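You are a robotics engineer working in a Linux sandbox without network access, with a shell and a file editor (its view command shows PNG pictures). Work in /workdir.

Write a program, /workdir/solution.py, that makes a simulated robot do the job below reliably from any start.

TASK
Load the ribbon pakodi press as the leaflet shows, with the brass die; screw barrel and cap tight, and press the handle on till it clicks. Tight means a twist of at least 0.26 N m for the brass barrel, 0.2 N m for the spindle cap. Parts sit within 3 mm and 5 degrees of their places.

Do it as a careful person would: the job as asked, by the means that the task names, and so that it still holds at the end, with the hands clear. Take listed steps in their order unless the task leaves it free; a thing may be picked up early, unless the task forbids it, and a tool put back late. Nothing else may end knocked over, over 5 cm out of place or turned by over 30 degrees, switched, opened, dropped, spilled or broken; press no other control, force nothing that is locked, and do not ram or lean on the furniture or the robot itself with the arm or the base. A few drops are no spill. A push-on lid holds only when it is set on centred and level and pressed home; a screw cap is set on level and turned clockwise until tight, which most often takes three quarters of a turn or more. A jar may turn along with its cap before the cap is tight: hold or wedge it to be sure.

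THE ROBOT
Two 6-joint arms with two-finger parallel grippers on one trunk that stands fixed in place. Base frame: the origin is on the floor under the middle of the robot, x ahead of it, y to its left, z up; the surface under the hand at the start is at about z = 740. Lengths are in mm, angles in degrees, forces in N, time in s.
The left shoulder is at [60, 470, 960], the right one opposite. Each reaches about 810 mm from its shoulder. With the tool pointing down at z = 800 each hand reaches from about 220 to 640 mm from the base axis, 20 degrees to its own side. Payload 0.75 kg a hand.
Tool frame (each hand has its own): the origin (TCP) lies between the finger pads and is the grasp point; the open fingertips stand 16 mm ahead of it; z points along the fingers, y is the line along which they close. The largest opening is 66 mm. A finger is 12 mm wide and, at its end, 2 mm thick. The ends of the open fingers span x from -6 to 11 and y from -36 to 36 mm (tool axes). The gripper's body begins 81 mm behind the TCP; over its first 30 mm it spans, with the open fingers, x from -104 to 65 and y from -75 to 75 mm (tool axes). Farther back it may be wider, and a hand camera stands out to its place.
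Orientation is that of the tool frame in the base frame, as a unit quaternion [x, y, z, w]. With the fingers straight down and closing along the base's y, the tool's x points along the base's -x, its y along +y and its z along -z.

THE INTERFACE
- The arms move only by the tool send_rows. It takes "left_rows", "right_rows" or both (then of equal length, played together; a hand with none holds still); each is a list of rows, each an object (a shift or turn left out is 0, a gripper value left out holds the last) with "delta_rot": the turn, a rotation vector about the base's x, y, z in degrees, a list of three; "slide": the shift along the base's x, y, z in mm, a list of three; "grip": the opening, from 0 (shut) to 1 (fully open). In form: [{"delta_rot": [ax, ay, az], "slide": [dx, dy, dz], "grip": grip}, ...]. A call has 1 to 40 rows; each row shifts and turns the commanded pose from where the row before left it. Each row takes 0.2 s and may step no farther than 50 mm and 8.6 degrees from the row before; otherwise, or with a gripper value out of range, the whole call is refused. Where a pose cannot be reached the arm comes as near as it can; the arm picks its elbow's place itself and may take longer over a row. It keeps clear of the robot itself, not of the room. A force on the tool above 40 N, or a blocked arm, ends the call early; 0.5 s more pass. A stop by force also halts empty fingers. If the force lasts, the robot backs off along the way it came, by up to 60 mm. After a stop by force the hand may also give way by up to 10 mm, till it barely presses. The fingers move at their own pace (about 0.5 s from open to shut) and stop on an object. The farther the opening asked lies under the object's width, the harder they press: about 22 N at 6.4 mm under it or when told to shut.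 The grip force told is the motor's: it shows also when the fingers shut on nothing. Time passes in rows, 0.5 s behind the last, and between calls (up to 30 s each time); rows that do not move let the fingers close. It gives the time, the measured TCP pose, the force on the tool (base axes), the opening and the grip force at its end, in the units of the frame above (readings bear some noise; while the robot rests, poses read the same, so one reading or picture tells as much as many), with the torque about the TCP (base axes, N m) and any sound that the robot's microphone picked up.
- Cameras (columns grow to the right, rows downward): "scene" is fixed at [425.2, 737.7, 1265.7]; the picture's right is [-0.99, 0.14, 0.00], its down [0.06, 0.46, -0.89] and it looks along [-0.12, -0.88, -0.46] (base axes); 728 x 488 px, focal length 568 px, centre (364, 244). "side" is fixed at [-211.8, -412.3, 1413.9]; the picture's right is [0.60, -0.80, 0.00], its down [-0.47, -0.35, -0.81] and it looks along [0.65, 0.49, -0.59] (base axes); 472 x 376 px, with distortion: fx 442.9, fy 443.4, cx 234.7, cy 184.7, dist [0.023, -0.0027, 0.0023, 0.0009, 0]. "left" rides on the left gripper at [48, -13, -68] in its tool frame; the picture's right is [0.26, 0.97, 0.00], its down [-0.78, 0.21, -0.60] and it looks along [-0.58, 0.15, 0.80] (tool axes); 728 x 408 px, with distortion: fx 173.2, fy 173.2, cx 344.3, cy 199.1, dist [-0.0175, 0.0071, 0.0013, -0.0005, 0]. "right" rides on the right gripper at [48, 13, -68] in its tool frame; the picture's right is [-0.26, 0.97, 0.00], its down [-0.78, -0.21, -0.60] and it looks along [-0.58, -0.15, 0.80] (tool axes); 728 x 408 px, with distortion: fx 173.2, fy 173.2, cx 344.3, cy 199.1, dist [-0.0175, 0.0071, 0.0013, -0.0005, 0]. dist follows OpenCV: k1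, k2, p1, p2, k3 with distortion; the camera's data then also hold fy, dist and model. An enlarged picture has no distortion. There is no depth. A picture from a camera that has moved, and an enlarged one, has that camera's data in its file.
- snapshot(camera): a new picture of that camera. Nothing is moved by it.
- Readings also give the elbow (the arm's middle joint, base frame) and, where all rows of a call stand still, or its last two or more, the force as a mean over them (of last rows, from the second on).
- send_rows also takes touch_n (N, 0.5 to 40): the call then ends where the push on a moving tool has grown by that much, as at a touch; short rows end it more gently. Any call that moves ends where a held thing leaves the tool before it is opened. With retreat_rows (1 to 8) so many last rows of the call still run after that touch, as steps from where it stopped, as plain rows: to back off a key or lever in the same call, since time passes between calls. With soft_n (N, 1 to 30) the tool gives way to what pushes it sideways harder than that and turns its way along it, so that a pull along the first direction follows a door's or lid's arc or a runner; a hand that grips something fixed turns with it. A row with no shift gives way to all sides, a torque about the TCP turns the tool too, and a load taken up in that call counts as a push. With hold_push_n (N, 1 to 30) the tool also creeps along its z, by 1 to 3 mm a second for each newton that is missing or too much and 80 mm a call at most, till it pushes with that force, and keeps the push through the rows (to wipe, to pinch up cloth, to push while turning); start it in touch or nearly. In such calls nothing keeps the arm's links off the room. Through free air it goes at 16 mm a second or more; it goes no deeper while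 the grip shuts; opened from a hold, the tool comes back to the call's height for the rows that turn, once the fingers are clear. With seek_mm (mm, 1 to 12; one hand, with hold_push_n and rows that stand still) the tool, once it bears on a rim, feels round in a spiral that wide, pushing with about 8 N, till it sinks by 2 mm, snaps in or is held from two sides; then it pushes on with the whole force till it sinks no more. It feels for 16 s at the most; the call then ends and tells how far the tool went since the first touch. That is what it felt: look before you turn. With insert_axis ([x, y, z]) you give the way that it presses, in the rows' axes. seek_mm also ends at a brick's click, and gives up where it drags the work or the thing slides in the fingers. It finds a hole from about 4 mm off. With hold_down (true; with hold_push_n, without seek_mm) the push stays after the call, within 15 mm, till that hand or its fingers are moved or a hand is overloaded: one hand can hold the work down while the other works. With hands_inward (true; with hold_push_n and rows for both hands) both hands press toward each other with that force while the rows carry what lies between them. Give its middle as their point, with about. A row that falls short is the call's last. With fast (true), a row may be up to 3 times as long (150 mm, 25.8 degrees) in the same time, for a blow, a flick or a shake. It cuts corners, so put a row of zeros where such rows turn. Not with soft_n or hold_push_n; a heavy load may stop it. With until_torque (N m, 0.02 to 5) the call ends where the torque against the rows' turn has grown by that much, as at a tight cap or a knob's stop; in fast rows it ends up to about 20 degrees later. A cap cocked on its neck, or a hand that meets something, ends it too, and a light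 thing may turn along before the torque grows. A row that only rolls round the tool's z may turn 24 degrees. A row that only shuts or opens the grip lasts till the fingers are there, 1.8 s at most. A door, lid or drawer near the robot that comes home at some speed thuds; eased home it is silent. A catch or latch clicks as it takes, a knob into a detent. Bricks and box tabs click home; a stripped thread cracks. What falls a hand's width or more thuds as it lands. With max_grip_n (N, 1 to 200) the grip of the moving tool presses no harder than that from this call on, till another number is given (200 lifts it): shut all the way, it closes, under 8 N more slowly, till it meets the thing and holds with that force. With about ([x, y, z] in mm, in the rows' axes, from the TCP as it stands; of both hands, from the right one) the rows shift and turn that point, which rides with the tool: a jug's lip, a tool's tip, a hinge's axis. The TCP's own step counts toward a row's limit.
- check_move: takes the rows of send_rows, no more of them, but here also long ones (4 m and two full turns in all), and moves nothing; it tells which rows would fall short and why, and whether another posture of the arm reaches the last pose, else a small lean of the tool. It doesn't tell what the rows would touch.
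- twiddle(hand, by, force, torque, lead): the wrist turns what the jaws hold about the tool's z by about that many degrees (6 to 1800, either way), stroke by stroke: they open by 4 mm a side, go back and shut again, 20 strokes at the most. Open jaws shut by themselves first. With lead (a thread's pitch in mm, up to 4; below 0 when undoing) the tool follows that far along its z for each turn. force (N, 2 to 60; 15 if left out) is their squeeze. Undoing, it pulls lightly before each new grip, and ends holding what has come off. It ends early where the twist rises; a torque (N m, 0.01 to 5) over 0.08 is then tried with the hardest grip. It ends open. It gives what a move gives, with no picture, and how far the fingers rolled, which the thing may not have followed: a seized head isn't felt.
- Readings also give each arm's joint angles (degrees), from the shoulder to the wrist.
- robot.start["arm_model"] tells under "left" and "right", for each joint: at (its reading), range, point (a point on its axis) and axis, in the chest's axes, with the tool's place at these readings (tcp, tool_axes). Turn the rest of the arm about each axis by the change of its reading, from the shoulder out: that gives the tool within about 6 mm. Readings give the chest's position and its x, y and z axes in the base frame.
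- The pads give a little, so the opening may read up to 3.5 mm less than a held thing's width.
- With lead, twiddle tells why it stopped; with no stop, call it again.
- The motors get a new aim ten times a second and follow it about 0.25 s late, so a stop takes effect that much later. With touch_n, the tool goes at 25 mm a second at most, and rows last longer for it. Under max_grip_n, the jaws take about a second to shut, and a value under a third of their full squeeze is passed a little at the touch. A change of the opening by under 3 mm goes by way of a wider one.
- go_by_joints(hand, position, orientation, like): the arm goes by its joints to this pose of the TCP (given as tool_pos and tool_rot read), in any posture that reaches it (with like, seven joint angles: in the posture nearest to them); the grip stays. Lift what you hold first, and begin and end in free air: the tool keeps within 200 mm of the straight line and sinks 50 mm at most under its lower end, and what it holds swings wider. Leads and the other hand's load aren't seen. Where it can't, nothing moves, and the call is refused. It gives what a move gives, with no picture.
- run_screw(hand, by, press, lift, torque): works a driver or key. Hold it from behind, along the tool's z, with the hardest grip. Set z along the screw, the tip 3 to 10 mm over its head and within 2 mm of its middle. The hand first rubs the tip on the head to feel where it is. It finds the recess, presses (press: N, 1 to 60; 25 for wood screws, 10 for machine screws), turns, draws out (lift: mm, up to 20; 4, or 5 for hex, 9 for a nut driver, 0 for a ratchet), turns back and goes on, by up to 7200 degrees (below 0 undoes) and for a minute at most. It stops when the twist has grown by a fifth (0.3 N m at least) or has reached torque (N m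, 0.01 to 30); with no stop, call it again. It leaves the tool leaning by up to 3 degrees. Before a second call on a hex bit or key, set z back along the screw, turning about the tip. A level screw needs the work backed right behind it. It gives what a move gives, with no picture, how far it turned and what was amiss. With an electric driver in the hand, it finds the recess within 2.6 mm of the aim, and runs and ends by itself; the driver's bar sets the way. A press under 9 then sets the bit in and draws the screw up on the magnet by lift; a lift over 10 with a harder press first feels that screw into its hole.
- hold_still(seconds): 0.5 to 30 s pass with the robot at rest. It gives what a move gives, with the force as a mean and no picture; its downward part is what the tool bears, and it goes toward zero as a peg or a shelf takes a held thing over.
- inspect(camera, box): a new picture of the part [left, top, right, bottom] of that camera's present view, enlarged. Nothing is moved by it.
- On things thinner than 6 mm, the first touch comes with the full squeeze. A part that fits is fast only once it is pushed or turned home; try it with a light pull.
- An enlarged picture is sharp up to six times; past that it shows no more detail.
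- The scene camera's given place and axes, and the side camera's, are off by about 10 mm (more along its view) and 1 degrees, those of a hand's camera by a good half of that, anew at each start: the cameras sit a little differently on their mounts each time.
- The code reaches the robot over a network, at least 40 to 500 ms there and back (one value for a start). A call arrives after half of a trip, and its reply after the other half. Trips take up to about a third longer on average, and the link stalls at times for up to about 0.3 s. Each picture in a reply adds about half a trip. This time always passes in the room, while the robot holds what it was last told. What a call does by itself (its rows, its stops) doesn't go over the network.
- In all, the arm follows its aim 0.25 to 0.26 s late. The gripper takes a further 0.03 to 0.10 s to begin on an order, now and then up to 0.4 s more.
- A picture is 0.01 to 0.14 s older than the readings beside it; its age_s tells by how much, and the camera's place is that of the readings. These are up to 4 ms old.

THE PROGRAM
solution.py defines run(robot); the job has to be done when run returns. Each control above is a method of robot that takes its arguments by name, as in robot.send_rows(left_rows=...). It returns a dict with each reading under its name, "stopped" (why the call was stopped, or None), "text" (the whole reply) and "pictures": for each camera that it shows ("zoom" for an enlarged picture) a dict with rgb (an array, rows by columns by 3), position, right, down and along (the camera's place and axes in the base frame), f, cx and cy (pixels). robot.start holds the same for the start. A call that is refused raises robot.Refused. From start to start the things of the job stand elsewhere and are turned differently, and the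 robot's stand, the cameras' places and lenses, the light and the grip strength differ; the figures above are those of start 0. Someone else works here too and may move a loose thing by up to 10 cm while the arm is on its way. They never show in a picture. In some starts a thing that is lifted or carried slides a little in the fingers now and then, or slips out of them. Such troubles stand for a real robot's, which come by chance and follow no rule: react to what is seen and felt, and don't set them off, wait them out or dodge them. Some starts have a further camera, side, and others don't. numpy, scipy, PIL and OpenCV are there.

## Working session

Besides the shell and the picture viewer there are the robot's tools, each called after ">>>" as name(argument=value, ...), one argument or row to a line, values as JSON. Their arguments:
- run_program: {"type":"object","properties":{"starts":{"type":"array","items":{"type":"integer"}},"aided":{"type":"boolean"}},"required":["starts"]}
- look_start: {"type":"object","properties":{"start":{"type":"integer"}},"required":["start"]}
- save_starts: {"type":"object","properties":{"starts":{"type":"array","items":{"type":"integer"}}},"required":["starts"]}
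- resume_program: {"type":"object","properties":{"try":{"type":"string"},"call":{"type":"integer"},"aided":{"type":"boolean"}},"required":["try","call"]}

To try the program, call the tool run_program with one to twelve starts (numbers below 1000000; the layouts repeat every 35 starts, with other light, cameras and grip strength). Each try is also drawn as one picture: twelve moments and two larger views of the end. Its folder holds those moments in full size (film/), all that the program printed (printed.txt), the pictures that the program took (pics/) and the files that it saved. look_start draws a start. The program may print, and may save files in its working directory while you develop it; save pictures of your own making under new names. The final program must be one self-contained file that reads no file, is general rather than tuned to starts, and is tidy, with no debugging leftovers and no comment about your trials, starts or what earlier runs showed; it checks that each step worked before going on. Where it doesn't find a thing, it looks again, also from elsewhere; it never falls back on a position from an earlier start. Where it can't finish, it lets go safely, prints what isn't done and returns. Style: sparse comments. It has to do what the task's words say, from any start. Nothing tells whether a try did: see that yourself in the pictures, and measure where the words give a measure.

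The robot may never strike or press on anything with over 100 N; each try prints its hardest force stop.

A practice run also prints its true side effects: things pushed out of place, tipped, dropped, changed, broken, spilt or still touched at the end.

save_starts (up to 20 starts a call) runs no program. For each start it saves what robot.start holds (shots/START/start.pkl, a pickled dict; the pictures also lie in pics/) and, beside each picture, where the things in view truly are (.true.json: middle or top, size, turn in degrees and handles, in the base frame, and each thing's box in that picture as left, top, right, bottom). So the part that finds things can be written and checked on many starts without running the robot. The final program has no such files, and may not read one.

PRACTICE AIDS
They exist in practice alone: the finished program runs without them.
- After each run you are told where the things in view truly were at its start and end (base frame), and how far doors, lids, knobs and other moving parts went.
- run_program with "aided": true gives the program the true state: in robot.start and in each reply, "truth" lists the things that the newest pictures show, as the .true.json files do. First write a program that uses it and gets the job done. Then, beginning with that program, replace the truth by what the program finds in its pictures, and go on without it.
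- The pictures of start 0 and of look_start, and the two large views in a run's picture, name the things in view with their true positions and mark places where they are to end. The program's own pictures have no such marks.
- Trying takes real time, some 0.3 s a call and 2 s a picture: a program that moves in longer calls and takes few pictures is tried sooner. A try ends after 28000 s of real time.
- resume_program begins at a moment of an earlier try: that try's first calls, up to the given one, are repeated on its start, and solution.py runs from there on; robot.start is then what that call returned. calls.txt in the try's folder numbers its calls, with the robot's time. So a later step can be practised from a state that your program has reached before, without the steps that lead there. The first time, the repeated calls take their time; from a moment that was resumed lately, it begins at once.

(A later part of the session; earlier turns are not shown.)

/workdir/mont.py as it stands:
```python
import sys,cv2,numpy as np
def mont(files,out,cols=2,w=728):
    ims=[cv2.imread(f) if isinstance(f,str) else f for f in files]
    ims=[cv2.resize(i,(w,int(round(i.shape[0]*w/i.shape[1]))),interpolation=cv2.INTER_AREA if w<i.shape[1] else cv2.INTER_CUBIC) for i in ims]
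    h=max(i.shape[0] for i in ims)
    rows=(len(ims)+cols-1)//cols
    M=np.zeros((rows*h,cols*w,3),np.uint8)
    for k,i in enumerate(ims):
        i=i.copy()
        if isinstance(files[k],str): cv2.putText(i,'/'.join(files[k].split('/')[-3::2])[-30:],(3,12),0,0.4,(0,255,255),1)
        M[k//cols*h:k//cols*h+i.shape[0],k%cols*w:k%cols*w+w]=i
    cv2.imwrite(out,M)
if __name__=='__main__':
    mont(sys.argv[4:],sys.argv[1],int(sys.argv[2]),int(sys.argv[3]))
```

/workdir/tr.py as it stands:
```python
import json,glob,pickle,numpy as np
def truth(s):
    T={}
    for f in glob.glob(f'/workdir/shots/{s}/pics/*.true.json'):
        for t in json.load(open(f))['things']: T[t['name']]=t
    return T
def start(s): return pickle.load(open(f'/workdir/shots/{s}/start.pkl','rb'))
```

```bash
cd /workdir; D=$(ls -d runs/* | tail -1); cat $D/printed.txt; ls $D $D/pics | head -40
```

```text
/workdir/runs/004_start0
0.4 0.8 [0 0 0] [339.2, 96.1, 1027.7] [ 0.8  0.6 -0.3] [3.8, -4.3, 3.1] [0.12, 0.09, -0.01] 65.9 None []
clock: 0.8
left_tool_pos: [339.2, 96.1, 1027.7]
left_tool_rot: [0.003, 1.0, 0.007, -0.005]
left_wrist_force: [3.8, -4.3, 3.1]
left_mean force: [2.49, -3.53, 1.96]
left_moment: [0.12, 0.09, -0.01]
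left_width: 65.9
left_gripper_force: 0.0
left_joint angles: [53.3, 22.6, 0.0, 64.8, 0.0, 93.6, 52.9]
left_elbow: [161.9, 333.1, 1214.0]
right_tool_pos: [293.5, -197.4, 1101.0]
right_tool_rot: [-0.002, 1.0, -0.003, -0.004]
right_wrist_force: [0.7, 0.7, 0.5]
right_mean force: [0.26, 0.3, 0.46]
right_moment: [-0.1, 0.01, 0.04]
right_width: 65.9
right_gripper_force: 0.1
right_joint angles: [49.4, 0.8, 0.0, 81.1, 0.1, 98.6, 49.1]
right_elbow: [102.1, -420.9, 1259.0]
left joints allow a turn about the tool's z of: [220.0, -120.0]
chest position: [-0.1, 0.1, 960.0]
chest axes: [[1.0, 0.0, 0.0], [0.0, 1.0, 0.0], [0.0, 0.0, 1.0]]
dict_keys(['stopped', 'text', 'clock', 'left_tool_pos', 'left_tool_rot', 'left_wrist_force', 'left_mean force', 'left_moment', 'left_width', 'left_gripper_force', 'left_joint angles', 'left_elbow', 'right_tool_pos', 'right_tool_rot', 'right_wrist_force', 'right_mean force', 'right_moment', 'right_width', 'right_gripper_force', 'right_joint angles', 'right_elbow', "left joints allow a turn about the tool's z of", 'chest position', 'chest axes', 'truth', 'pictures'])
[{'name': 'press stand', 'centre': [456.0, -56.0, 791.0], 'size': [180.0, 160.0, 102.0], 'yaw': 86.0, 'tilt': 0, 'foot_top_z': [740.0, 842.0]}, {'name': 'slotted die', 'centre': [317.0, 261.0, 768.0], 'size': [49.0, 49.0, 4.0], 'yaw': -101.0, 'tilt': 0, 'foot_top_z': [766.0, 770.0]}, {'name': 'dough roll', 'centre': [265.0, 46.0, 773.0], 'size': [38.0, 38.0, 66.0], 'yaw': 101.0, 'tilt': 0, 'foot_top_z': [740.0, 806.0]}, {'name': 'brass piston', 'centre': [302.0, -153.0, 753.0], 'size': [43.0, 43.0, 26.0], 'yaw': -23.0, 'tilt': 0, 'foot_top_z': [740.0, 766.0]}, {'name': 'brass barrel', 'centre': [499.0, 125.0, 785.0], 'size': [56.0, 56.0, 90.0], 'yaw': 45.0, 'tilt': 0, 'foot_top_z': [740.0, 830.0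]}, {'name': 'spindle cap', 'centre': [500.0, -205.0, 792.0], 'size': [59.0, 59.0, 105.0], 'yaw': 3.0, 'tilt': 0, 'foot_top_z': [740.0, 845.0]}, {'name': 'cross handle', 'centre': [380.0, -299.0, 753.0], 'size': [108.0, 24.0, 26.0], 'yaw': 170.0, 'tilt': 0, 'foot_top_z': [740.0, 766.0]}, {'name': 'sev die', 'centre': [300.0, 177.0, 768.0], 'size': [49.0, 49.0, 4.0], 'yaw': -101.0, 'tilt': 0, 'foot_top_z': [766.0, 770.0]}, {'name': 'die rest', 'centre': [309.0, 219.0, 753.0], 'size': [170.0, 70.0, 26.0], 'yaw': -101.0, 'tilt': 0, 'foot_top_z': [740.0, 766.0]}, {'name': 'steel saucer', 'centre': [470.0, 260.0, 746.0], 'size': [100.0, 100.0, 12.0], 'yaw': -90.0, 'tilt': 0, 'foot_top_z': [740.0, 752.0]}]
0.3 1.6 [10  0  0] [348.1, 97.5, 1030.9] [ 0.3  0.3 -0.2] [-3.8, 6.1, -2.6] [-0.13, -0.09, -0.01] 65.9 None []
0.5 2.4 [1 0 0] [348.8, 96.7, 1030.9] [ 0.3  0.3 -0.3] [-4.4, 6.4, -3.0] [-0.1, -0.09, 0.01] 65.9 None []
0.4 3.2 [1 0 0] [349.7, 97.1, 1030.4] [ 0.3  0.3 -0.3] [-3.8, 5.6, -2.4] [0.0, -0.03, 0.0] 65.9 None []
0.3 4.0 [1 0 0] [350.3, 96.4, 1030.5] [ 0.3  0.3 -0.3] [-5.3, 5.7, -3.0] [-0.06, -0.11, 0.02] 65.9 None []
0.3 4.8 [-1  0  0] [351.2, 96.8, 1030.6] [ 0.3  0.3 -0.3] [-3.3, 4.5, -1.7] [-0.1, -0.05, 0.01] 65.9 None []
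0.3 5.6 [-1  0  0] [351.0, 96.6, 1029.6] [ 0.5  0.3 -0.3] [2.7, -2.0, 3.1] [0.12, 0.11, -0.01] 65.9 None []
0.6 6.4 [-1  0  0] [351.0, 96.7, 1029.4] [ 0.5  0.3 -0.3] [1.1, -1.1, 1.5] [0.0, 0.0, -0.03] 65.9 None []
0.5 7.2 [-1  0  0] [349.6, 96.0, 1028.9] [ 0.6  0.3 -0.3] [0.6, -0.1, 0.8] [0.0, 0.02, 0.01] 65.9 None []
0.5 8.0 [-1  0  0] [348.4, 95.8, 1027.6] [ 0.7  0.5 -0.3] [3.4, -3.7, 2.5] [0.09, 0.08, -0.02] 65.9 None []
0.5 8.8 [-1  0  0] [347.3, 95.9, 1026.6] [ 0.9  0.6 -0.2] [4.3, -5.2, 1.6] [0.15, 0.11, 0.01] 65.9 None []
0.4 9.7 [-1  0  0] [347.0, 96.2, 1025.4] [ 1.   0.7 -0.2] [3.7, -5.0, 2.5] [0.12, 0.09, -0.01] 65.9 None []
0.4 10.4 [-1  0  0] [346.3, 95.7, 1024.8] [ 1.   0.8 -0.3] [5.1, -5.4, 2.0] [0.11, 0.1, -0.01] 65.9 None []
0.4 11.3 [ 0 10  0] [344.0, 103.8, 1021.1] [ 1.3  1.  -0.2] [5.7, -6.4, 2.0] [0.1, 0.1, -0.03] 65.9 None []
0.7 12.1 [0 1 0] [343.9, 104.2, 1020.5] [ 1.3  1.  -0.3] [5.9, -7.3, 2.9] [0.15, 0.13, 0.0] 65.9 None []
0.4 12.9 [0 1 0] [344.0, 106.0, 1021.4] [ 1.3  1.  -0.3] [5.2, -7.8, 2.0] [0.12, 0.09, 0.03] 65.9 None []
0.4 13.7 [ 0 -1  0] [343.8, 106.5, 1021.2] [ 1.3  1.  -0.3] [3.3, -3.6, 0.2] [0.07, 0.06, 0.0] 65.9 None []
0.3 14.5 [ 0 -1  0] [343.8, 106.5, 1021.3] [ 1.3  1.  -0.3] [-0.7, 0.3, -2.7] [-0.03, -0.04, -0.03] 65.9 None []
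0.4 15.3 [ 0 -1  0] [344.3, 105.8, 1022.9] [ 1.   0.8 -0.3] [-1.5, 1.5, -3.1] [-0.11, -0.11, -0.03] 65.9 None []
0.3 16.1 [ 0 -1  0] [344.6, 105.2, 1025.5] [ 0.8  0.6 -0.3] [-2.8, 2.1, -2.7] [-0.14, -0.07, 0.01] 65.9 None []
0.3 16.9 [ 0 -1  0] [344.7, 105.1, 1025.7] [ 0.8  0.6 -0.3] [-2.5, 2.5, -2.7] [-0.12, -0.08, -0.06] 65.9 None []
0.6 17.7 [ 0 -1  0] [344.4, 104.1, 1026.9] [ 0.7  0.5 -0.3] [-2.9, 3.9, -3.1] [-0.11, -0.07, 0.02] 65.9 None []
0.4 18.5 [  0   0 -10] [344.2, 103.1, 1017.8] [ 0.6  0.5 -0.3] [3.3, -3.6, 1.3] [0.14, 0.08, -0.02] 65.9 None []
0.4 19.3 [  0   0 -10] [343.6, 102.2, 1009.5] [ 0.5  0.3 -0.3] [1.9, -2.2, 0.8] [0.11, 0.09, -0.04] 65.9 None []
0.5 20.1 [ 0  0 -1] [343.9, 102.0, 1008.5] [ 0.5  0.3 -0.3] [2.4, -2.1, 2.3] [0.14, 0.09, 0.01] 65.9 None []
0.5 20.9 [ 0  0 -1] [343.7, 102.1, 1007.3] [ 0.5  0.5 -0.3] [1.9, -3.9, 1.6] [0.11, 0.08, -0.01] 65.9 None []
0.5 21.7 [0 0 2] [343.7, 102.1, 1007.2] [ 0.5  0.5 -0.3] [-0.3, 0.8, -0.3] [-0.1, -0.07, -0.03] 65.9 None []
0.5 22.5 [0 0 2] [343.0, 103.1, 1008.3] [ 0.8  0.6 -0.3] [-2.9, 2.7, -2.9] [-0.14, -0.06, -0.01] 65.9 None []
0.9 23.3 [0 0 2] [342.9, 103.0, 1010.4] [ 0.8  0.6 -0.3] [-2.8, 3.8, -2.2] [-0.13, -0.13, 0.01] 65.9 None []
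0.3 24.1 [0 0 2] [343.0, 103.1, 1012.1] [ 0.8  0.6 -0.3] [-1.4, 1.7, -1.8] [-0.13, -0.06, -0.01] 65.9 None []
0.5 24.9 [0 0 2] [343.1, 102.7, 1014.5] [ 0.7  0.5 -0.3] [-2.6, 3.9, -2.9] [-0.09, -0.04, -0.02] 65.9 None []
0.4 25.7 [0 0 2] [343.5, 102.6, 1017.5] [ 0.6  0.5 -0.3] [-2.7, 4.0, -2.7] [-0.14, -0.09, 0.0] 65.9 None []
0.3 26.5 [0 0 0] [343.5, 102.5, 1017.6] [ 0.6  0.5 -0.3] [-3.5, 3.6, -1.7] [-0.1, -0.09, 0.03] 65.9 None []
0.3 27.3 [0 0 0] [343.5, 102.5, 1017.7] [ 0.6  0.5 -0.3] [-2.0, 3.3, -1.6] [-0.16, -0.06, -0.03] 65.9 None []
taken dict_keys(['stopped', 'text', 'taken', 'truth', 'pictures'])
65.9 65.9 0.0
50.0 50.0 0.1
33.0 33.0 0.2
16.9 16.9 0.1
0.0 0.0 16.9
clock: 36.5
left_tool_pos: [343.1, 101.8, 1020.0]
left_tool_rot: [0.003, 1.0, 0.005, -0.005]
left_wrist_force: [-1.5, 1.8, -0.5]
left_mean force: [-1.29, 1.57, -0.09]
left_moment: [0.01, -0.05, 0.03]
left_width: 0.0
left_gripper_force: 17.2
left_joint angles: [52.4, 22.0, 0.0, 67.3, 0.2, 91.6, 52.0]
left_elbow: [162.0, 337.0, 1216.1]
right_tool_pos: [293.5, -197.5, 1101.2]
right_tool_rot: [-0.002, 1.0, -0.004, -0.003]
right_wrist_force: [-1.1, -1.9, -1.3]
right_mean force: [-0.96, -1.48, -2.01]
right_moment: [0.13, -0.04, 0.05]
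right_width: 0.0
right_gripper_force: 17.4
right_joint angles: [49.4, 0.8, 0.0, 81.2, -0.1, 98.6, 49.2]
right_elbow: [101.9, -421.0, 1258.9]
chest position: [-0.1, 0.1, 960.0]
chest axes: [[1.0, 0.0, 0.0], [0.0, 1.0, 0.0], [0.0, 0.0, 1.0]]
{'stopped': None, 'text': 'left hand would fall short: row 1 (row 1: the arm is stretched; short by 384.0 mm and 0.0 degrees; no clear posture reaches the last pose from here)', 'left hand would fall short': 'row 1 (row 1: the arm is stretched; short by 384.0 mm and 0.0 degrees; no clear posture reaches the last pose from here)', 'truth': [{'name': 'press stand', 'centre': [456.0, -56.0, 791.0], 'size': [180.0, 160.0, 102.0], 'yaw': 86.0, 'tilt': 0, 'foot_top_z': [740.0, 842.0]}, {'name': 'slotted die', 'centre': [317.0, 261.0, 768.0], 'size': [49.0, 49.0, 4.0], 'yaw': -101.0, 'tilt': 0, 'foot_top_z': [766.0, 770.0]}, {'name': 'dough roll', 'centre': [265.0, 46.0, 773.0], 'size': [38.0, 38.0, 66.0], 'yaw': 101.0, 'tilt': 0, 'foot_top_z': [740.0, 806.0]}, {'name': 'brass piston', 'centre': [302.0, -153.0, 753.0], 'size': [43.0, 43.0, 26.0], 'yaw': -23.0, 'tilt': 0, 'foot_top_z': [740.0, 766.0]}, {'name': 'brass barrel', 'centre': [499.0, 125.0, 785.0], 'size': [56.0, 56.0, 90.0], 'yaw': 45.0, 'tilt': 0, 'foot_top_z': [740.0, 830.0]}, {'name': 'spindle cap', 'centre': [500.0, -205.0, 792.0], 'size': [59.0, 59.0, 105.0], 'yaw': 3.0, 'tilt': 0, 'foot_top_z': [740.0, 845.0]}, {'name': 'cross handle', 'centre': [380.0, -299.0, 753.0], 'size': [108.0, 24.0, 26.0], 'yaw': 170.0, 'tilt': 0, 'foot_top_z': [740.0, 766.0]}, {'name': 'sev die', 'centre': [300.0, 177.0, 768.0], 'size': [49.0, 49.0, 4.0], 'yaw': -101.0, 'tilt': 0, 'foot_top_z': [766.0, 770.0]}, {'name': 'die rest', 'centre': [309.0, 219.0, 753.0], 'size': [170.0, 70.0, 26.0], 'yaw':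 -101.0, 'tilt': 0, 'foot_top_z': [740.0, 766.0]}, {'name': 'steel saucer', 'centre': [470.0, 260.0, 746.0], 'size': [100.0, 100.0, 12.0], 'yaw': -90.0, 'tilt': 0, 'foot_top_z': [740.0, 752.0]}], 'pictures': {}}
runs/004_start0:
calls.txt
film
film.png
pics
printed.txt
solution.py

runs/004_start0/pics:
000_left.json
000_left.png
000_right.json
000_right.png
000_scene.json
000_scene.png
000_side.json
000_side.png
039_left.json
039_left.png
042_left.json
042_left.png
043_zoom.json
043_zoom.png
044_right.json
044_right.png
045_zoom.json
045_zoom.png
047_left.json
047_left.png
048_zoom.json
048_zoom.png
049_right.json
049_right.png
050_zoom.json
050_zoom.png
052_left.json
052_left.png
053_zoom.json
053_zoom.png
054_right.json
```

```bash
cd /workdir; D=runs/004_start0/pics; python3 mont.py /tmp/a.png 2 728 $D/042_left.png $D/043_zoom.png $D/052_left.png $D/053_zoom.png $D/062_left.png $D/063_zoom.png $D/064_right.png $D/065_zoom.png; ls -l --time-style=full-iso $D | tail -12; python3 mont.py /tmp/b.png 4 480 $(for i in $(seq 1 20); do echo shots/$i/pics/000_left.png; done)
```

```text
-rw-r--r-- 1 agent agent    277 1970-01-01 00:00:00.000000000 +0000 060_right.json
-rw-r--r-- 1 agent agent 342110 1970-01-01 00:00:00.000000000 +0000 060_right.png
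-rw-r--r-- 1 agent agent    199 1970-01-01 00:00:00.000000000 +0000 061_zoom.json
-rw-r--r-- 1 agent agent 324198 1970-01-01 00:00:00.000000000 +0000 061_zoom.png
-rw-r--r-- 1 agent agent    273 1970-01-01 00:00:00.000000000 +0000 063_left.json
-rw-r--r-- 1 agent agent 433145 1970-01-01 00:00:00.000000000 +0000 063_left.png
-rw-r--r-- 1 agent agent    194 1970-01-01 00:00:00.000000000 +0000 064_zoom.json
-rw-r--r-- 1 agent agent 401747 1970-01-01 00:00:00.000000000 +0000 064_zoom.png
-rw-r--r-- 1 agent agent    276 1970-01-01 00:00:00.000000000 +0000 065_right.json
-rw-r--r-- 1 agent agent 340612 1970-01-01 00:00:00.000000000 +0000 065_right.png
-rw-r--r-- 1 agent agent    196 1970-01-01 00:00:00.000000000 +0000 066_zoom.json
-rw-r--r-- 1 agent agent 314650 1970-01-01 00:00:00.000000000 +0000 066_zoom.png[ WARN:0@0.036] global loadsave.cpp:275 findDecoder imread_('runs/004_start0/pics/062_left.png'): can't open/read file: check file path/integrity
[ WARN:0@0.036] global loadsave.cpp:275 findDecoder imread_('runs/004_start0/pics/063_zoom.png'): can't open/read file: check file path/integrity
[ WARN:0@0.036] global loadsave.cpp:275 findDecoder imread_('runs/004_start0/pics/064_right.png'): can't open/read file: check file path/integrity
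[ WARN:0@0.036] global loadsave.cpp:275 findDecoder imread_('runs/004_start0/pics/065_zoom.png'): can't open/read file: check file path/integrity
Traceback (most recent call last):
  File "/workdir/mont.py", line 14, in <module>
    mont(sys.argv[4:],sys.argv[1],int(sys.argv[2]),int(sys.argv[3]))
    ~~~~^^^^^^^^^^^^^^^^^^^^^^^^^^^^^^^^^^^^^^^^^^^^^^^^^^^^^^^^^^^^
  File "/workdir/mont.py", line 4, in mont
    ims=[cv2.resize(i,(w,int(round(i.shape[0]*w/i.shape[1]))),interpolation=cv2.INTER_AREA if w<i.shape[1] else cv2.INTER_CUBIC) for i in ims]
                                   ^^^^^^^
AttributeError: 'NoneType' object has no attribute 'shape'
```

View /tmp/a.png

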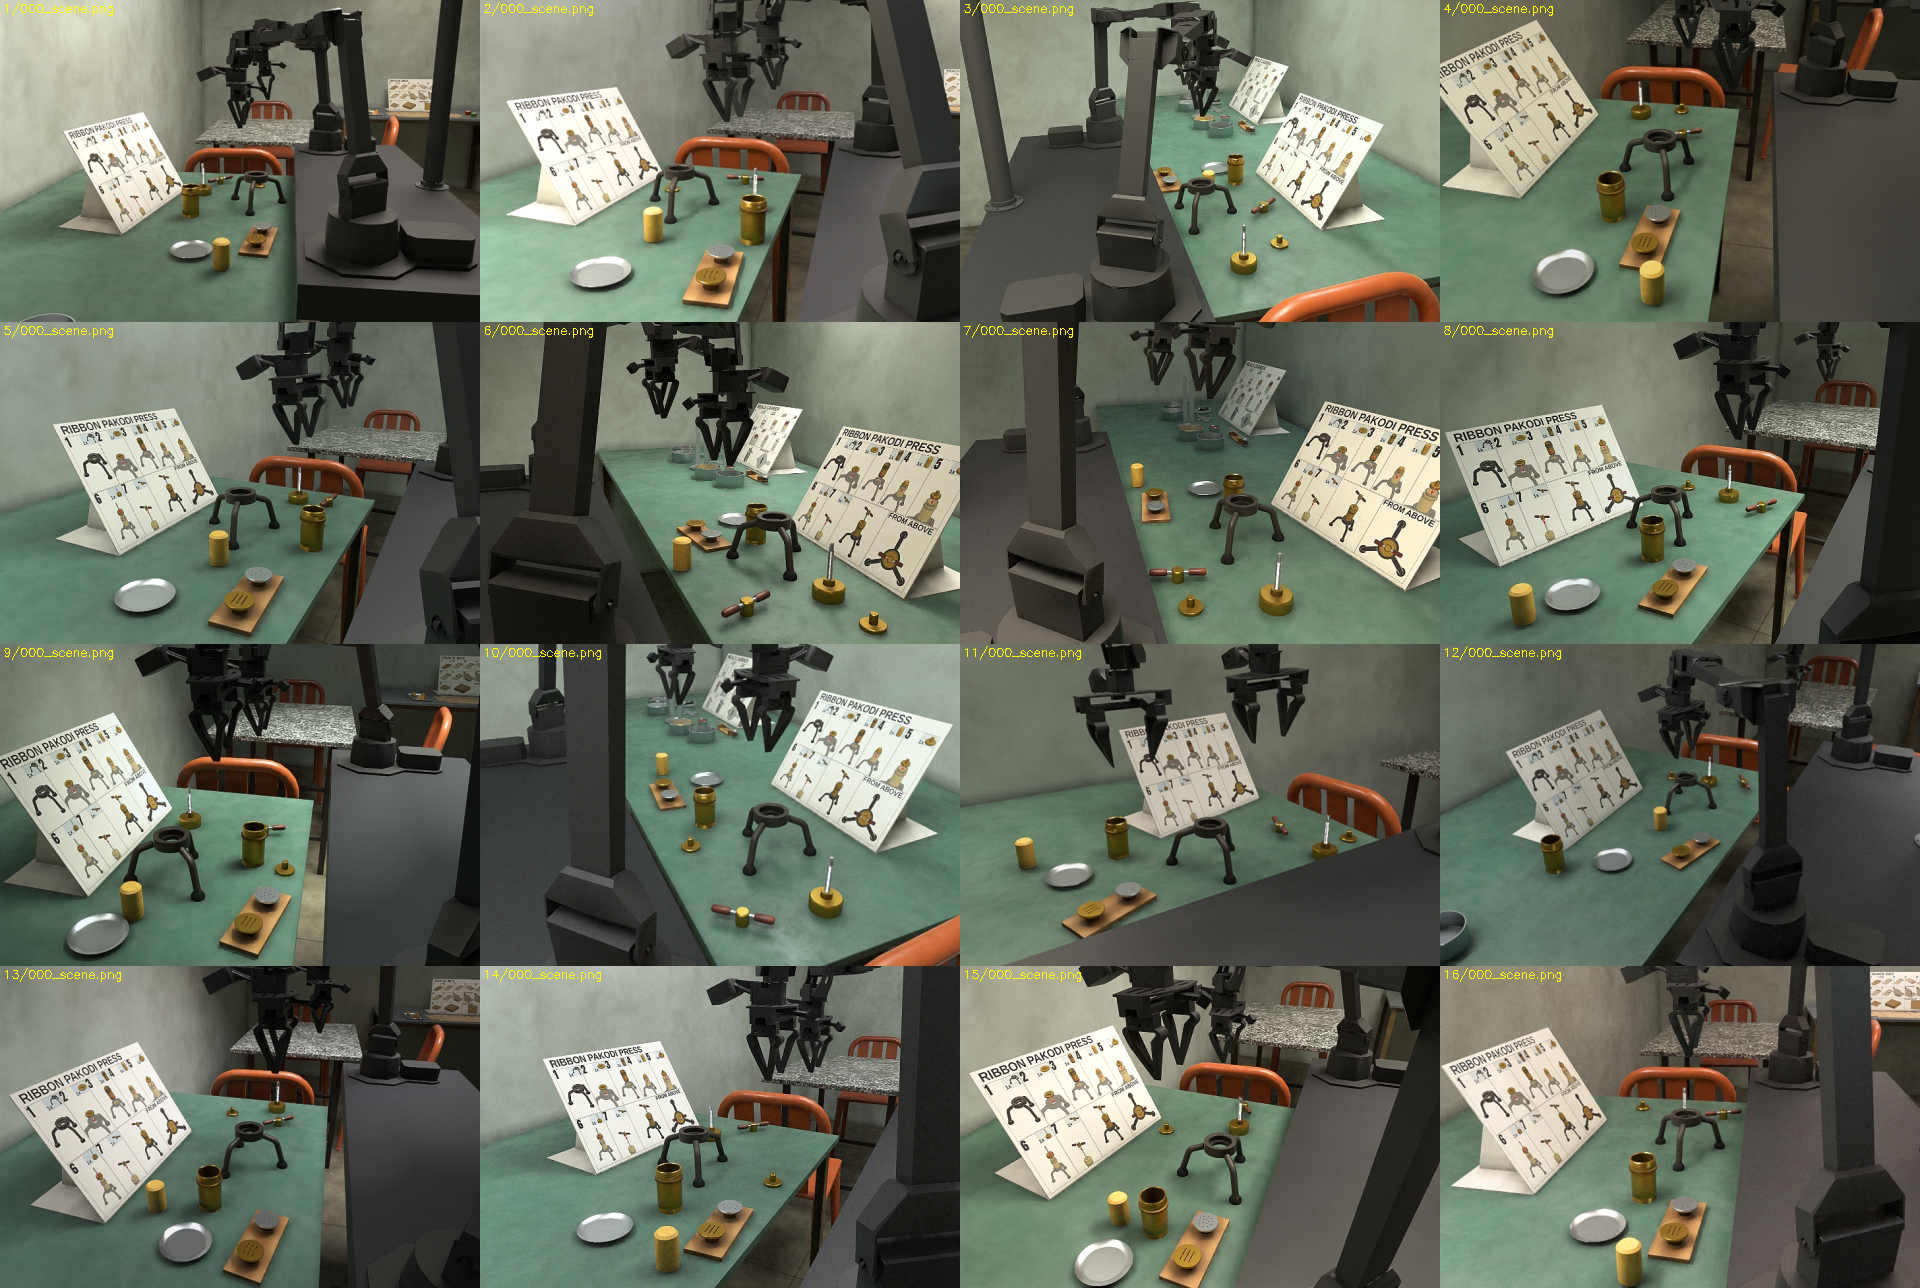

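View /tmp/b.png

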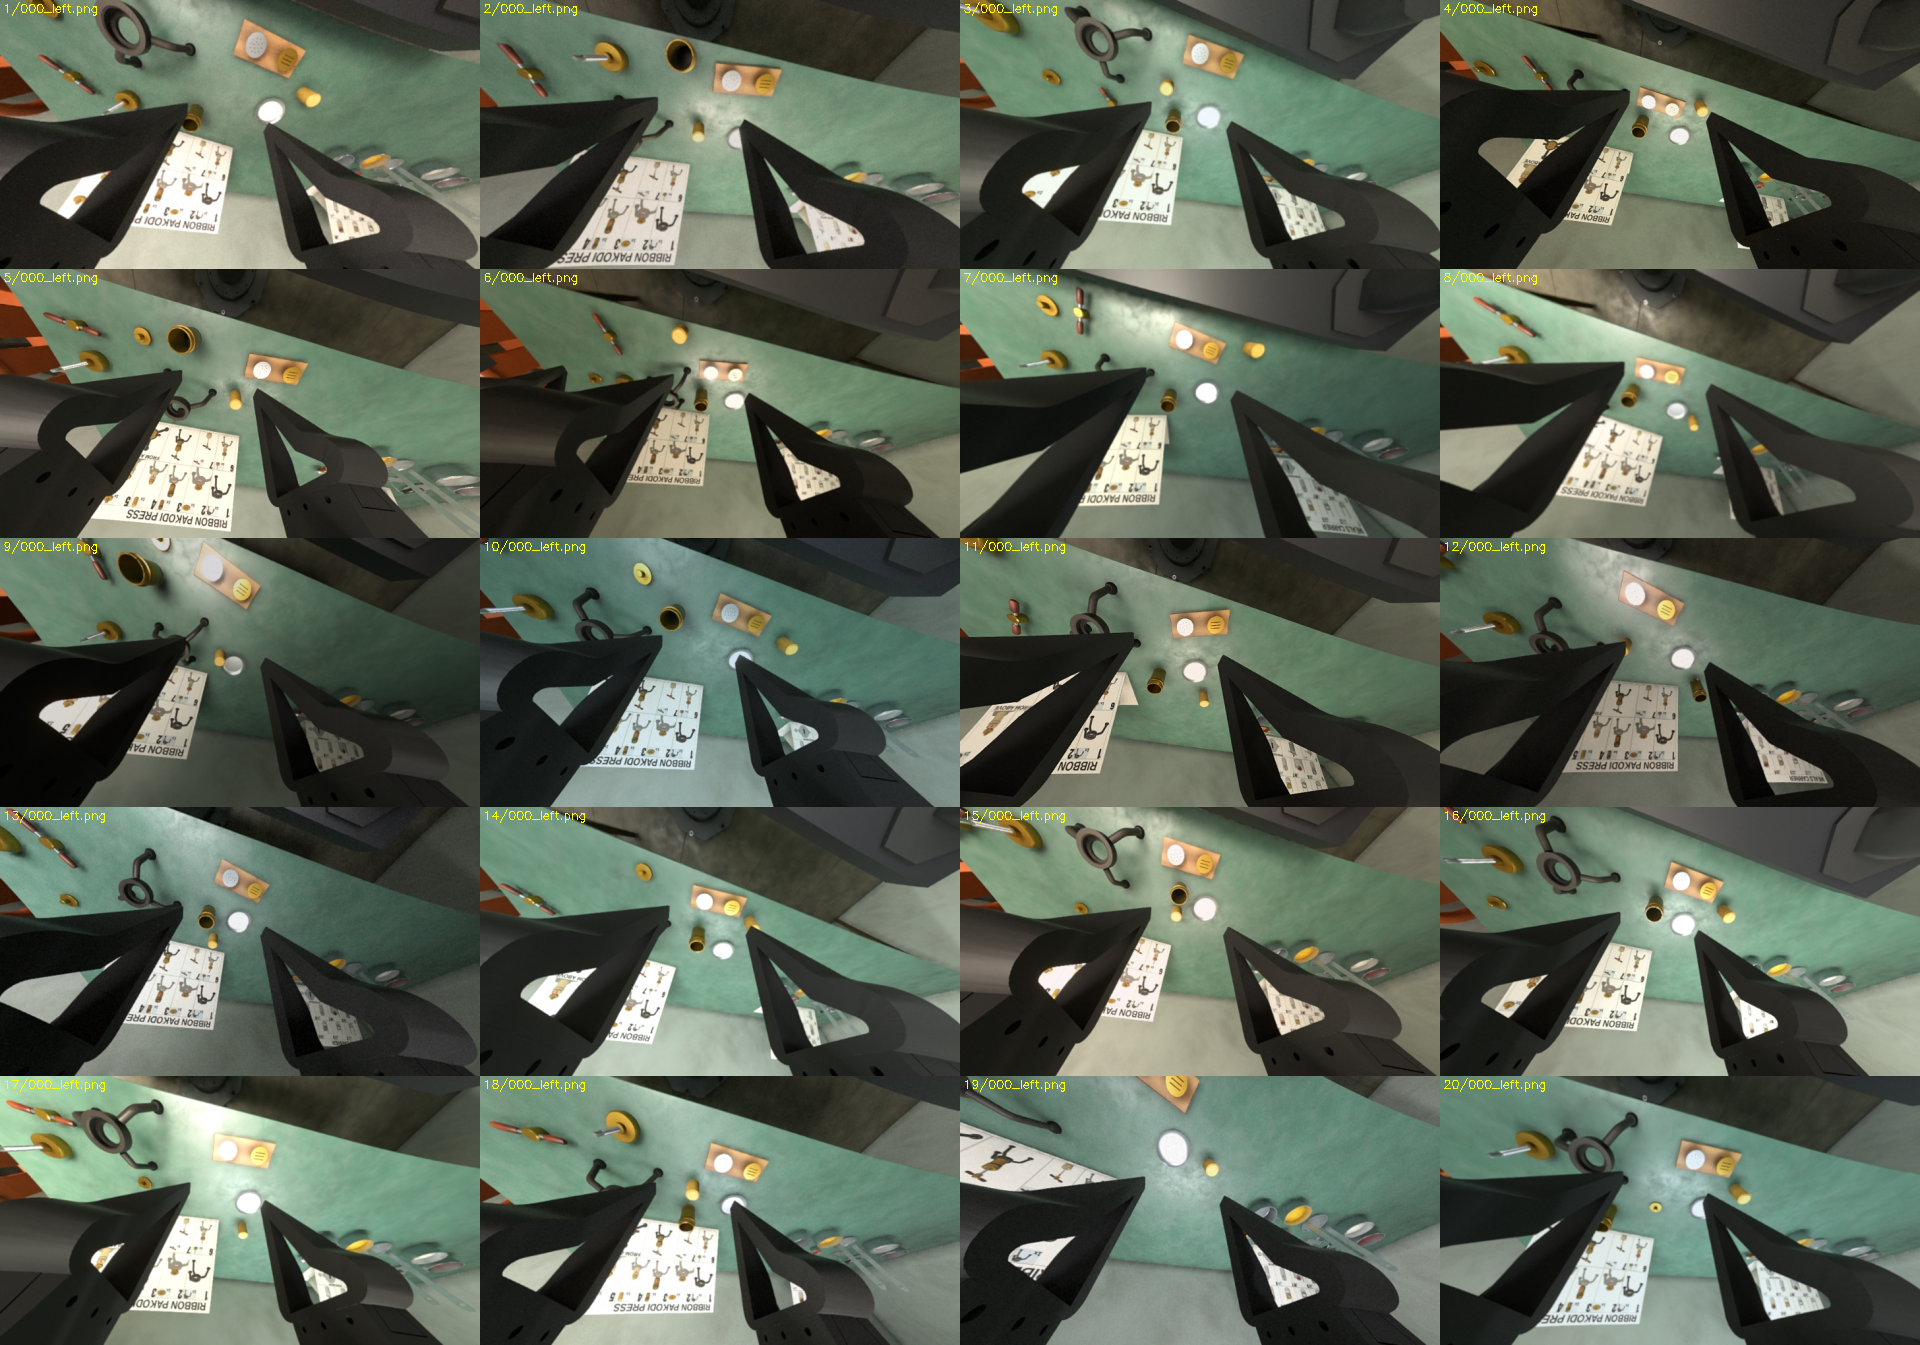

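```bash
cd /workdir; python3 -c "
from tr import *
from scipy.spatial.transform import Rotation as Rot
np.set_printoptions(suppress=True,linewidth=200)
for s in range(0,35,3):
    d=start(s);o=[]
    for h in ('left','right'):
        R=Rot.from_quat(d[h+'_tool_rot']).as_matrix();p=d['pictures'][h]
        o+=[(R.T@(p['position']-d[h+'_tool_pos'])).round(1),(R.T@p['along']).round(2),p['f'],p['cx'],p['cy']]
    print(s,*o,p['rgb'].shape[:2],p['dist'][:2],d['pictures']['scene']['f'],'dist' in d['pictures']['scene'], truth(s).get('leaflet',{}).get('centre'))
"; D=runs/004_start0/pics; python3 mont.py /tmp/a.png 2 728  $D/063_left.png $D/064_zoom.png $D/043_zoom.png $D/045_zoom.png
```

```text
0 [ 47.2 -13.6 -68.3] [-0.58  0.15  0.8 ] 173.2 344.3 199.1 [ 47.8  12.3 -67.9] [-0.58 -0.15  0.8 ] 173.2 344.3 199.1 (408, 728) [-0.0175  0.0071] 568.2 False None
3 [ 48.5 -12.7 -68.3] [-0.58  0.15  0.8 ] 173.2 344.3 199.1 [ 47.7  13.  -67.9] [-0.58 -0.15  0.8 ] 173.2 344.3 199.1 (408, 728) [-0.0175  0.0071] 670.4 False [645.0, 36.0, 873.0]
6 [ 47.8 -11.6 -68.6] [-0.58  0.15  0.8 ] 173.2 344.3 199.1 [ 47.2  13.1 -68.2] [-0.58 -0.15  0.8 ] 173.2 344.3 199.1 (408, 728) [-0.0175  0.0071] 670.4 False [730.0, -36.0, 873.0]
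9 [ 47.2 -13.6 -68.4] [-0.58  0.15  0.8 ] 173.2 344.3 199.1 [ 47.5  12.1 -67.9] [-0.58 -0.15  0.8 ] 173.2 344.3 199.1 (408, 728) [-0.0175  0.0071] 624.3 False [711.0, 1.0, 873.0]
12 [ 46.8 -12.6 -68.4] [-0.58  0.15  0.8 ] 173.2 344.3 199.1 [ 47.3  12.4 -68.1] [-0.58 -0.15  0.8 ] 173.2 344.3 199.1 (408, 728) [-0.0175  0.0071] 670.4 False None
15 [ 47.1 -13.6 -68.5] [-0.58  0.15  0.8 ] 173.2 344.3 199.1 [ 47.6  12.3 -68. ] [-0.58 -0.15  0.8 ] 173.2 344.3 199.1 (408, 728) [-0.0175  0.0071] 542.6 False [690.0, 40.0, 873.0]
18 [ 47.9 -11.9 -68.5] [-0.58  0.15  0.8 ] 173.2 344.3 199.1 [ 47.5  13.  -68.2] [-0.58 -0.15  0.8 ] 173.2 344.3 199.1 (408, 728) [-0.0175  0.0071] 670.4 False None
21 [ 46.1 -12.7 -68.6] [-0.58  0.15  0.8 ] 173.2 344.3 199.1 [ 47.4  12.  -68. ] [-0.58 -0.15  0.8 ] 173.2 344.3 199.1 (408, 728) [-0.0175  0.0071] 670.4 False [718.0, -65.0, 873.0]
24 [ 48.4 -13.  -68.2] [-0.58  0.15  0.8 ] 173.2 344.3 199.1 [ 47.8  12.6 -67.7] [-0.58 -0.15  0.8 ] 173.2 344.3 199.1 (408, 728) [-0.0175  0.0071] 595.2 False [675.0, 124.0, 873.0]
27 [ 48.4 -12.3 -68.5] [-0.58  0.15  0.8 ] 173.2 344.3 199.1 [ 47.6  12.9 -68.1] [-0.57 -0.15  0.8 ] 173.2 344.3 199.1 (408, 728) [-0.0175  0.0071] 618.8 False [738.0, -1.0, 873.0]
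30 [ 48.5 -13.6 -68.3] [-0.58  0.15  0.8 ] 173.2 344.3 199.1 [ 48.2  12.2 -67.7] [-0.58 -0.15  0.8 ] 173.2 344.3 199.1 (408, 728) [-0.0175  0.0071] 670.4 False [723.0, -194.0, 873.0]
33 [ 47.2 -13.8 -68.5] [-0.58  0.15  0.8 ] 173.2 344.3 199.1 [ 48.2  12.  -67.9] [-0.58 -0.15  0.8 ] 173.2 344.3 199.1 (408, 728) [-0.0175  0.0071] 576.8 False None
```

View /tmp/a.png

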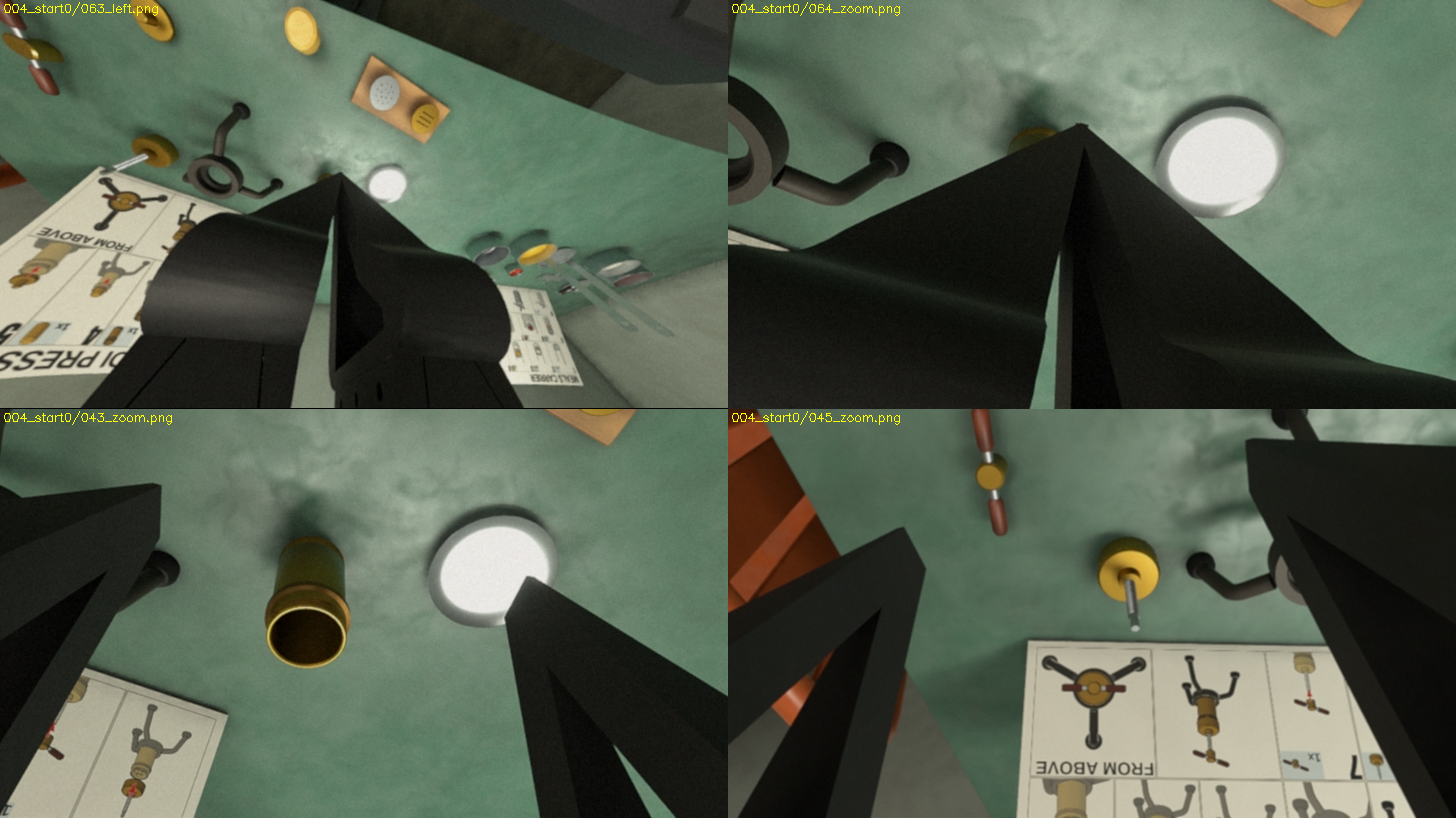

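```bash
mkdir -p /workdir/dev; cd /workdir; cat > dev/lib0.py <<'E'
import numpy as np, pickle, time
from scipy.spatial.transform import Rotation as Rot
DOWN=np.diag([-1.,1,-1])
def rv(v): return Rot.from_rotvec(v,degrees=True).as_matrix()
def vr(R): return Rot.from_matrix(R).as_rotvec(degrees=True)
def fk(m,q):
    R=np.eye(3);t=np.zeros(3);P=[];A=[]
    for j in range(7):
        a=np.array(m['axis'][j]);p=np.array(m['point'][j])
        if not a.any(): continue
        a=a/np.linalg.norm(a)
        P.append(R@p+t);A.append(R@a)
        Q=rv(a*(q[j]-m['at'][j]))
        t=R@(p-Q@p)+t;R=R@Q
    tcp=R@m['tcp']+t
    J=np.array([np.r_[np.cross(a,tcp-p)*np.pi/180,a] for p,a in zip(P,A)]).T
    return tcp+[0,0,960],R@np.array(m['tool_axes']).T,J
class Rig:
    def __init__(s,robot):
        s.robot=robot;s.r=robot.start;s.log=[]
        s.cmd={h:[np.array(s.r[h+'_tool_pos']),Rot.from_quat(s.r[h+'_tool_rot']).as_matrix()] for h in('left','right')}
        s.T={t['name']:t for t in robot.start.get('truth',[])}
        s.log.append(('start',{k:v for k,v in s.r.items() if k!='pictures'}))
    def go(s,h,p=None,R=None,grip=None,step=35,wait=0,**k):
        p0,R0=s.cmd[h]
        p=p0 if p is None else np.array(p,float);R=R0 if R is None else R
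        d=p-p0;w=vr(R@R0.T)
        n=int(max(1,np.ceil(np.linalg.norm(d)/step),np.ceil(np.linalg.norm(w)/8)))
        rows=[dict(slide=list(d/n),delta_rot=list(w/n)) for i in range(n)]+[{}]*wait
        if grip is not None: rows[0]['grip']=grip
        s.r=s.robot.send_rows(**{h+'_rows':rows},**k)
        s.cmd[h]=[p,R]
        if s.r['stopped']: print('stopped',s.r['stopped'])
        s.log.append(('go',h,p,R,{k:v for k,v in s.r.items() if k not in('pictures','text')}))
        return s.r
    def snap(s,c,tag=''):
        p=s.robot.snapshot(camera=c)['pictures'][c]
        s.log.append(('pic',c,tag,p,{k:v for k,v in s.r.items() if k not in('pictures','text')}));return p
    def zoom(s,c,box,tag=''):
        p=s.robot.inspect(camera=c,box=[int(b) for b in box])['pictures']['zoom']
        s.log.append(('zoom',c,tag,p,{k:v for k,v in s.r.items() if k not in('pictures','text')}));return p
    def save(s): pickle.dump(s.log,open('log.pkl','wb'))
def proj(p,X):
    d=np.atleast_2d(X)-p['position'];z=d@p['along']
    return np.c_[d@p['right']/z*p['f']+p['cx'],d@p['down']/z*p['f']+p['cy']],z
E
cat > solution.py <<'E'
import sys; sys.path.insert(0,'/workdir/dev')
from lib0 import *
def run(robot):
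    g=Rig(robot)
    rng=np.random.default_rng(0)
    park={'left':[300,380,1080],'right':[300,-380,1080]}
    for h in park: g.go(h,park[h],DOWN)
    for h,names in (('left',['slotted die','brass barrel','dough roll','press stand']),('right',['brass piston','spindle cap','cross handle','press stand'])):
        g.go(h,[400,330 if h=='left' else -250,980],DOWN)
        for gr in (0.2,0.6,1):
            g.go(h,grip=gr); g.snap(h,'finger'); g.zoom(h,[344-120,190-67,344+120,190+67],'finger')
        for n in names:
            t=g.T[n];c=np.array(t['centre']);top=t['foot_top_z'][1]
            g.go(h,[c[0],c[1],960],DOWN)
            views=[(0,0,45),(0,-50,40)] if n!='press stand' else [(y,0,70) for y in (-90,-45,0,45,90)]+[(0,30,130),(0,-40,50)]
            for yaw,dx,dz in views:
                g.go(h,[c[0]+dx,c[1],max(top+dz,870 if dx else 0)],rv([0,0,yaw])@DOWN,wait=2)
                p=g.snap(h,n)
                uv,z=proj(p,c); r=(np.linalg.norm(t['size'])*0.42+8)/z[0]*173
                u,v=uv[0]
                g.zoom(h,[max(0,u-r),max(0,v-r),min(727,u+r),min(407,v+r)],n)
            g.go(h,[c[0],c[1],960],DOWN)
        for i in range(25):
            g.go(h,np.array([c[0],c[1],960])+rng.normal(0,5,3),rv(rng.normal(0,1,3))@DOWN,wait=3)
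        g.go(h,park[h],DOWN)
    g.go('left',[400,100,1000],DOWN,grip=1)
    p=robot.start['pictures']['scene']
    for yaw in (0,90):
        g.go('left',[400,100,1000],rv([0,0,-yaw])@DOWN)
        (u,v),=proj(p,[400,100,1070])[0]
        g.zoom('scene',[u-110,max(0,v-90),u+110,v+90],'gripper')
    g.save()
E
```

```text
(no output)
```

>>> run_program(
  starts=[5,10,21],
  aided=true,
)

```text
start 5: the program ran to its end; ended at 177 s after 173 calls; force stops 0; side effects: none; picture: runs/005_start5/film.png
truly, at the start (base frame, mm): press stand middle [535.0, -21.0, 791.0], turned -103.0 degrees; slotted die middle [358.0, 276.0, 768.0], turned -85.0 degrees; dough roll middle [475.0, 145.0, 773.0], turned -52.0 degrees; brass piston middle [365.0, -144.0, 753.0], turned -45.0 degrees; brass barrel middle [336.0, -14.0, 785.0], turned 172.0 degrees; spindle cap middle [467.0, -292.0, 792.0], turned -33.0 degrees; cross handle middle [377.0, -297.0, 753.0], turned 84.0 degrees; sev die middle [367.0, 190.0, 768.0], turned -85.0 degrees; die rest middle [362.0, 233.0, 753.0], turned -85.0 degrees; steel saucer middle [520.0, 310.0, 746.0], turned -90.0 degrees
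truly, at the end (base frame, mm): press stand middle [535.0, -21.0, 791.0], turned -103.0 degrees; slotted die middle [358.0, 276.0, 768.0], turned -85.0 degrees; dough roll middle [475.0, 145.0, 773.0], turned -52.0 degrees; brass piston middle [365.0, -144.0, 753.0], turned -45.0 degrees; brass barrel middle [336.0, -14.0, 785.0], turned 172.0 degrees; spindle cap middle [467.0, -292.0, 792.0], turned -33.0 degrees; cross handle middle [377.0, -297.0, 753.0], turned 84.0 degrees; sev die middle [367.0, 190.0, 768.0], turned -85.0 degrees; die rest middle [362.0, 233.0, 753.0], turned -85.0 degrees; steel saucer middle [520.0, 310.0, 746.0], turned -90.0 degrees

start 10: the program ran to its end; ended at 190 s after 173 calls; force stops 0; side effects: none; picture: runs/005_start10/film.png
truly, at the start (base frame, mm): press stand middle [444.0, -91.0, 791.0], turned 4.0 degrees; slotted die middle [329.0, 293.0, 768.0], turned -95.0 degrees; dough roll middle [364.0, 424.0, 773.0], turned 82.0 degrees; brass piston middle [296.0, -30.0, 753.0], turned 149.0 degrees; brass barrel middle [366.0, 61.0, 785.0], turned -31.0 degrees; spindle cap middle [447.0, -312.0, 792.0], turned -123.0 degrees; cross handle middle [295.0, -290.0, 753.0], turned -41.0 degrees; sev die middle [322.0, 207.0, 768.0], turned -95.0 degrees; die rest middle [325.0, 250.0, 753.0], turned -95.0 degrees; steel saucer middle [470.0, 310.0, 746.0], turned -90.0 degrees
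truly, at the end (base frame, mm): press stand middle [444.0, -91.0, 791.0], turned 4.0 degrees; slotted die middle [329.0, 293.0, 768.0], turned -95.0 degrees; dough roll middle [364.0, 424.0, 773.0], turned 82.0 degrees; brass piston middle [277.0, -96.0, 753.0], turned 154.0 degrees; brass barrel middle [366.0, 61.0, 785.0], turned -31.0 degrees; spindle cap middle [447.0, -312.0, 792.0], turned -123.0 degrees; cross handle middle [295.0, -290.0, 753.0], turned -41.0 degrees; sev die middle [322.0, 207.0, 768.0], turned -95.0 degrees; die rest middle [325.0, 250.0, 753.0], turned -95.0 degrees; steel saucer middle [470.0, 310.0, 746.0], turned -90.0 degrees

start 21: the program ran to its end; ended at 209 s after 173 calls; force stops 0; side effects: none; picture: runs/005_start21/film.png
truly, at the start (base frame, mm): press stand middle [477.0, -43.0, 791.0], turned -12.0 degrees; slotted die middle [296.0, 202.0, 768.0], turned -60.0 degrees; dough roll middle [479.0, 231.0, 773.0], turned -165.0 degrees; brass piston middle [279.0, -120.0, 753.0], turned 94.0 degrees; brass barrel middle [517.0, 150.0, 785.0], turned -39.0 degrees; spindle cap middle [349.0, -268.0, 792.0], turned 68.0 degrees; cross handle middle [449.0, -222.0, 753.0], turned 78.0 degrees; sev die middle [340.0, 128.0, 768.0], turned -60.0 degrees; die rest middle [318.0, 165.0, 753.0], turned -60.0 degrees; steel saucer middle [470.0, 310.0, 746.0], turned -90.0 degrees; leaflet middle [718.0, -65.0, 873.0], turned -87.0 degrees
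truly, at the end (base frame, mm): press stand middle [477.0, -43.0, 791.0], turned -12.0 degrees; slotted die middle [296.0, 202.0, 768.0], turned -60.0 degrees; dough roll middle [479.0, 231.0, 773.0], turned -165.0 degrees; brass piston middle [279.0, -120.0, 753.0], turned 94.0 degrees; brass barrel middle [517.0, 150.0, 785.0], turned -39.0 degrees; spindle cap middle [349.0, -268.0, 792.0], turned 68.0 degrees; cross handle middle [449.0, -222.0, 753.0], turned 78.0 degrees; sev die middle [340.0, 128.0, 768.0], turned -60.0 degrees; die rest middle [318.0, 165.0, 753.0], turned -60.0 degrees; steel saucer middle [470.0, 310.0, 746.0], turned -90.0 degrees
```

```bash
cd /workdir; ls runs; du -sh runs; df -h /workdir | tail -1
```

```text
003_start0
004_start0
005_start10
005_start21
005_start5
290M	runs
/dev/vda        252G  1.9G   80G   3% /
```

```bash
cd /workdir; python3 -c "
import pickle,cv2
from mont import mont
L=pickle.load(open('runs/005_start5/log.pkl','rb'))
Z=[e for e in L if e[0]=='zoom']
mont([e[3]['rgb'][...,::-1].copy() for e in Z if e[2] not in('finger','gripper')][:20],'/tmp/a.png',4,480)
import numpy as np
mont([(255*(e[3]['rgb'][...,::-1]/255.)**0.6).astype('uint8') for e in Z if e[2] in('gripper',)],'/tmp/b.png',2,728)
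"
```

```text
(no output)
```

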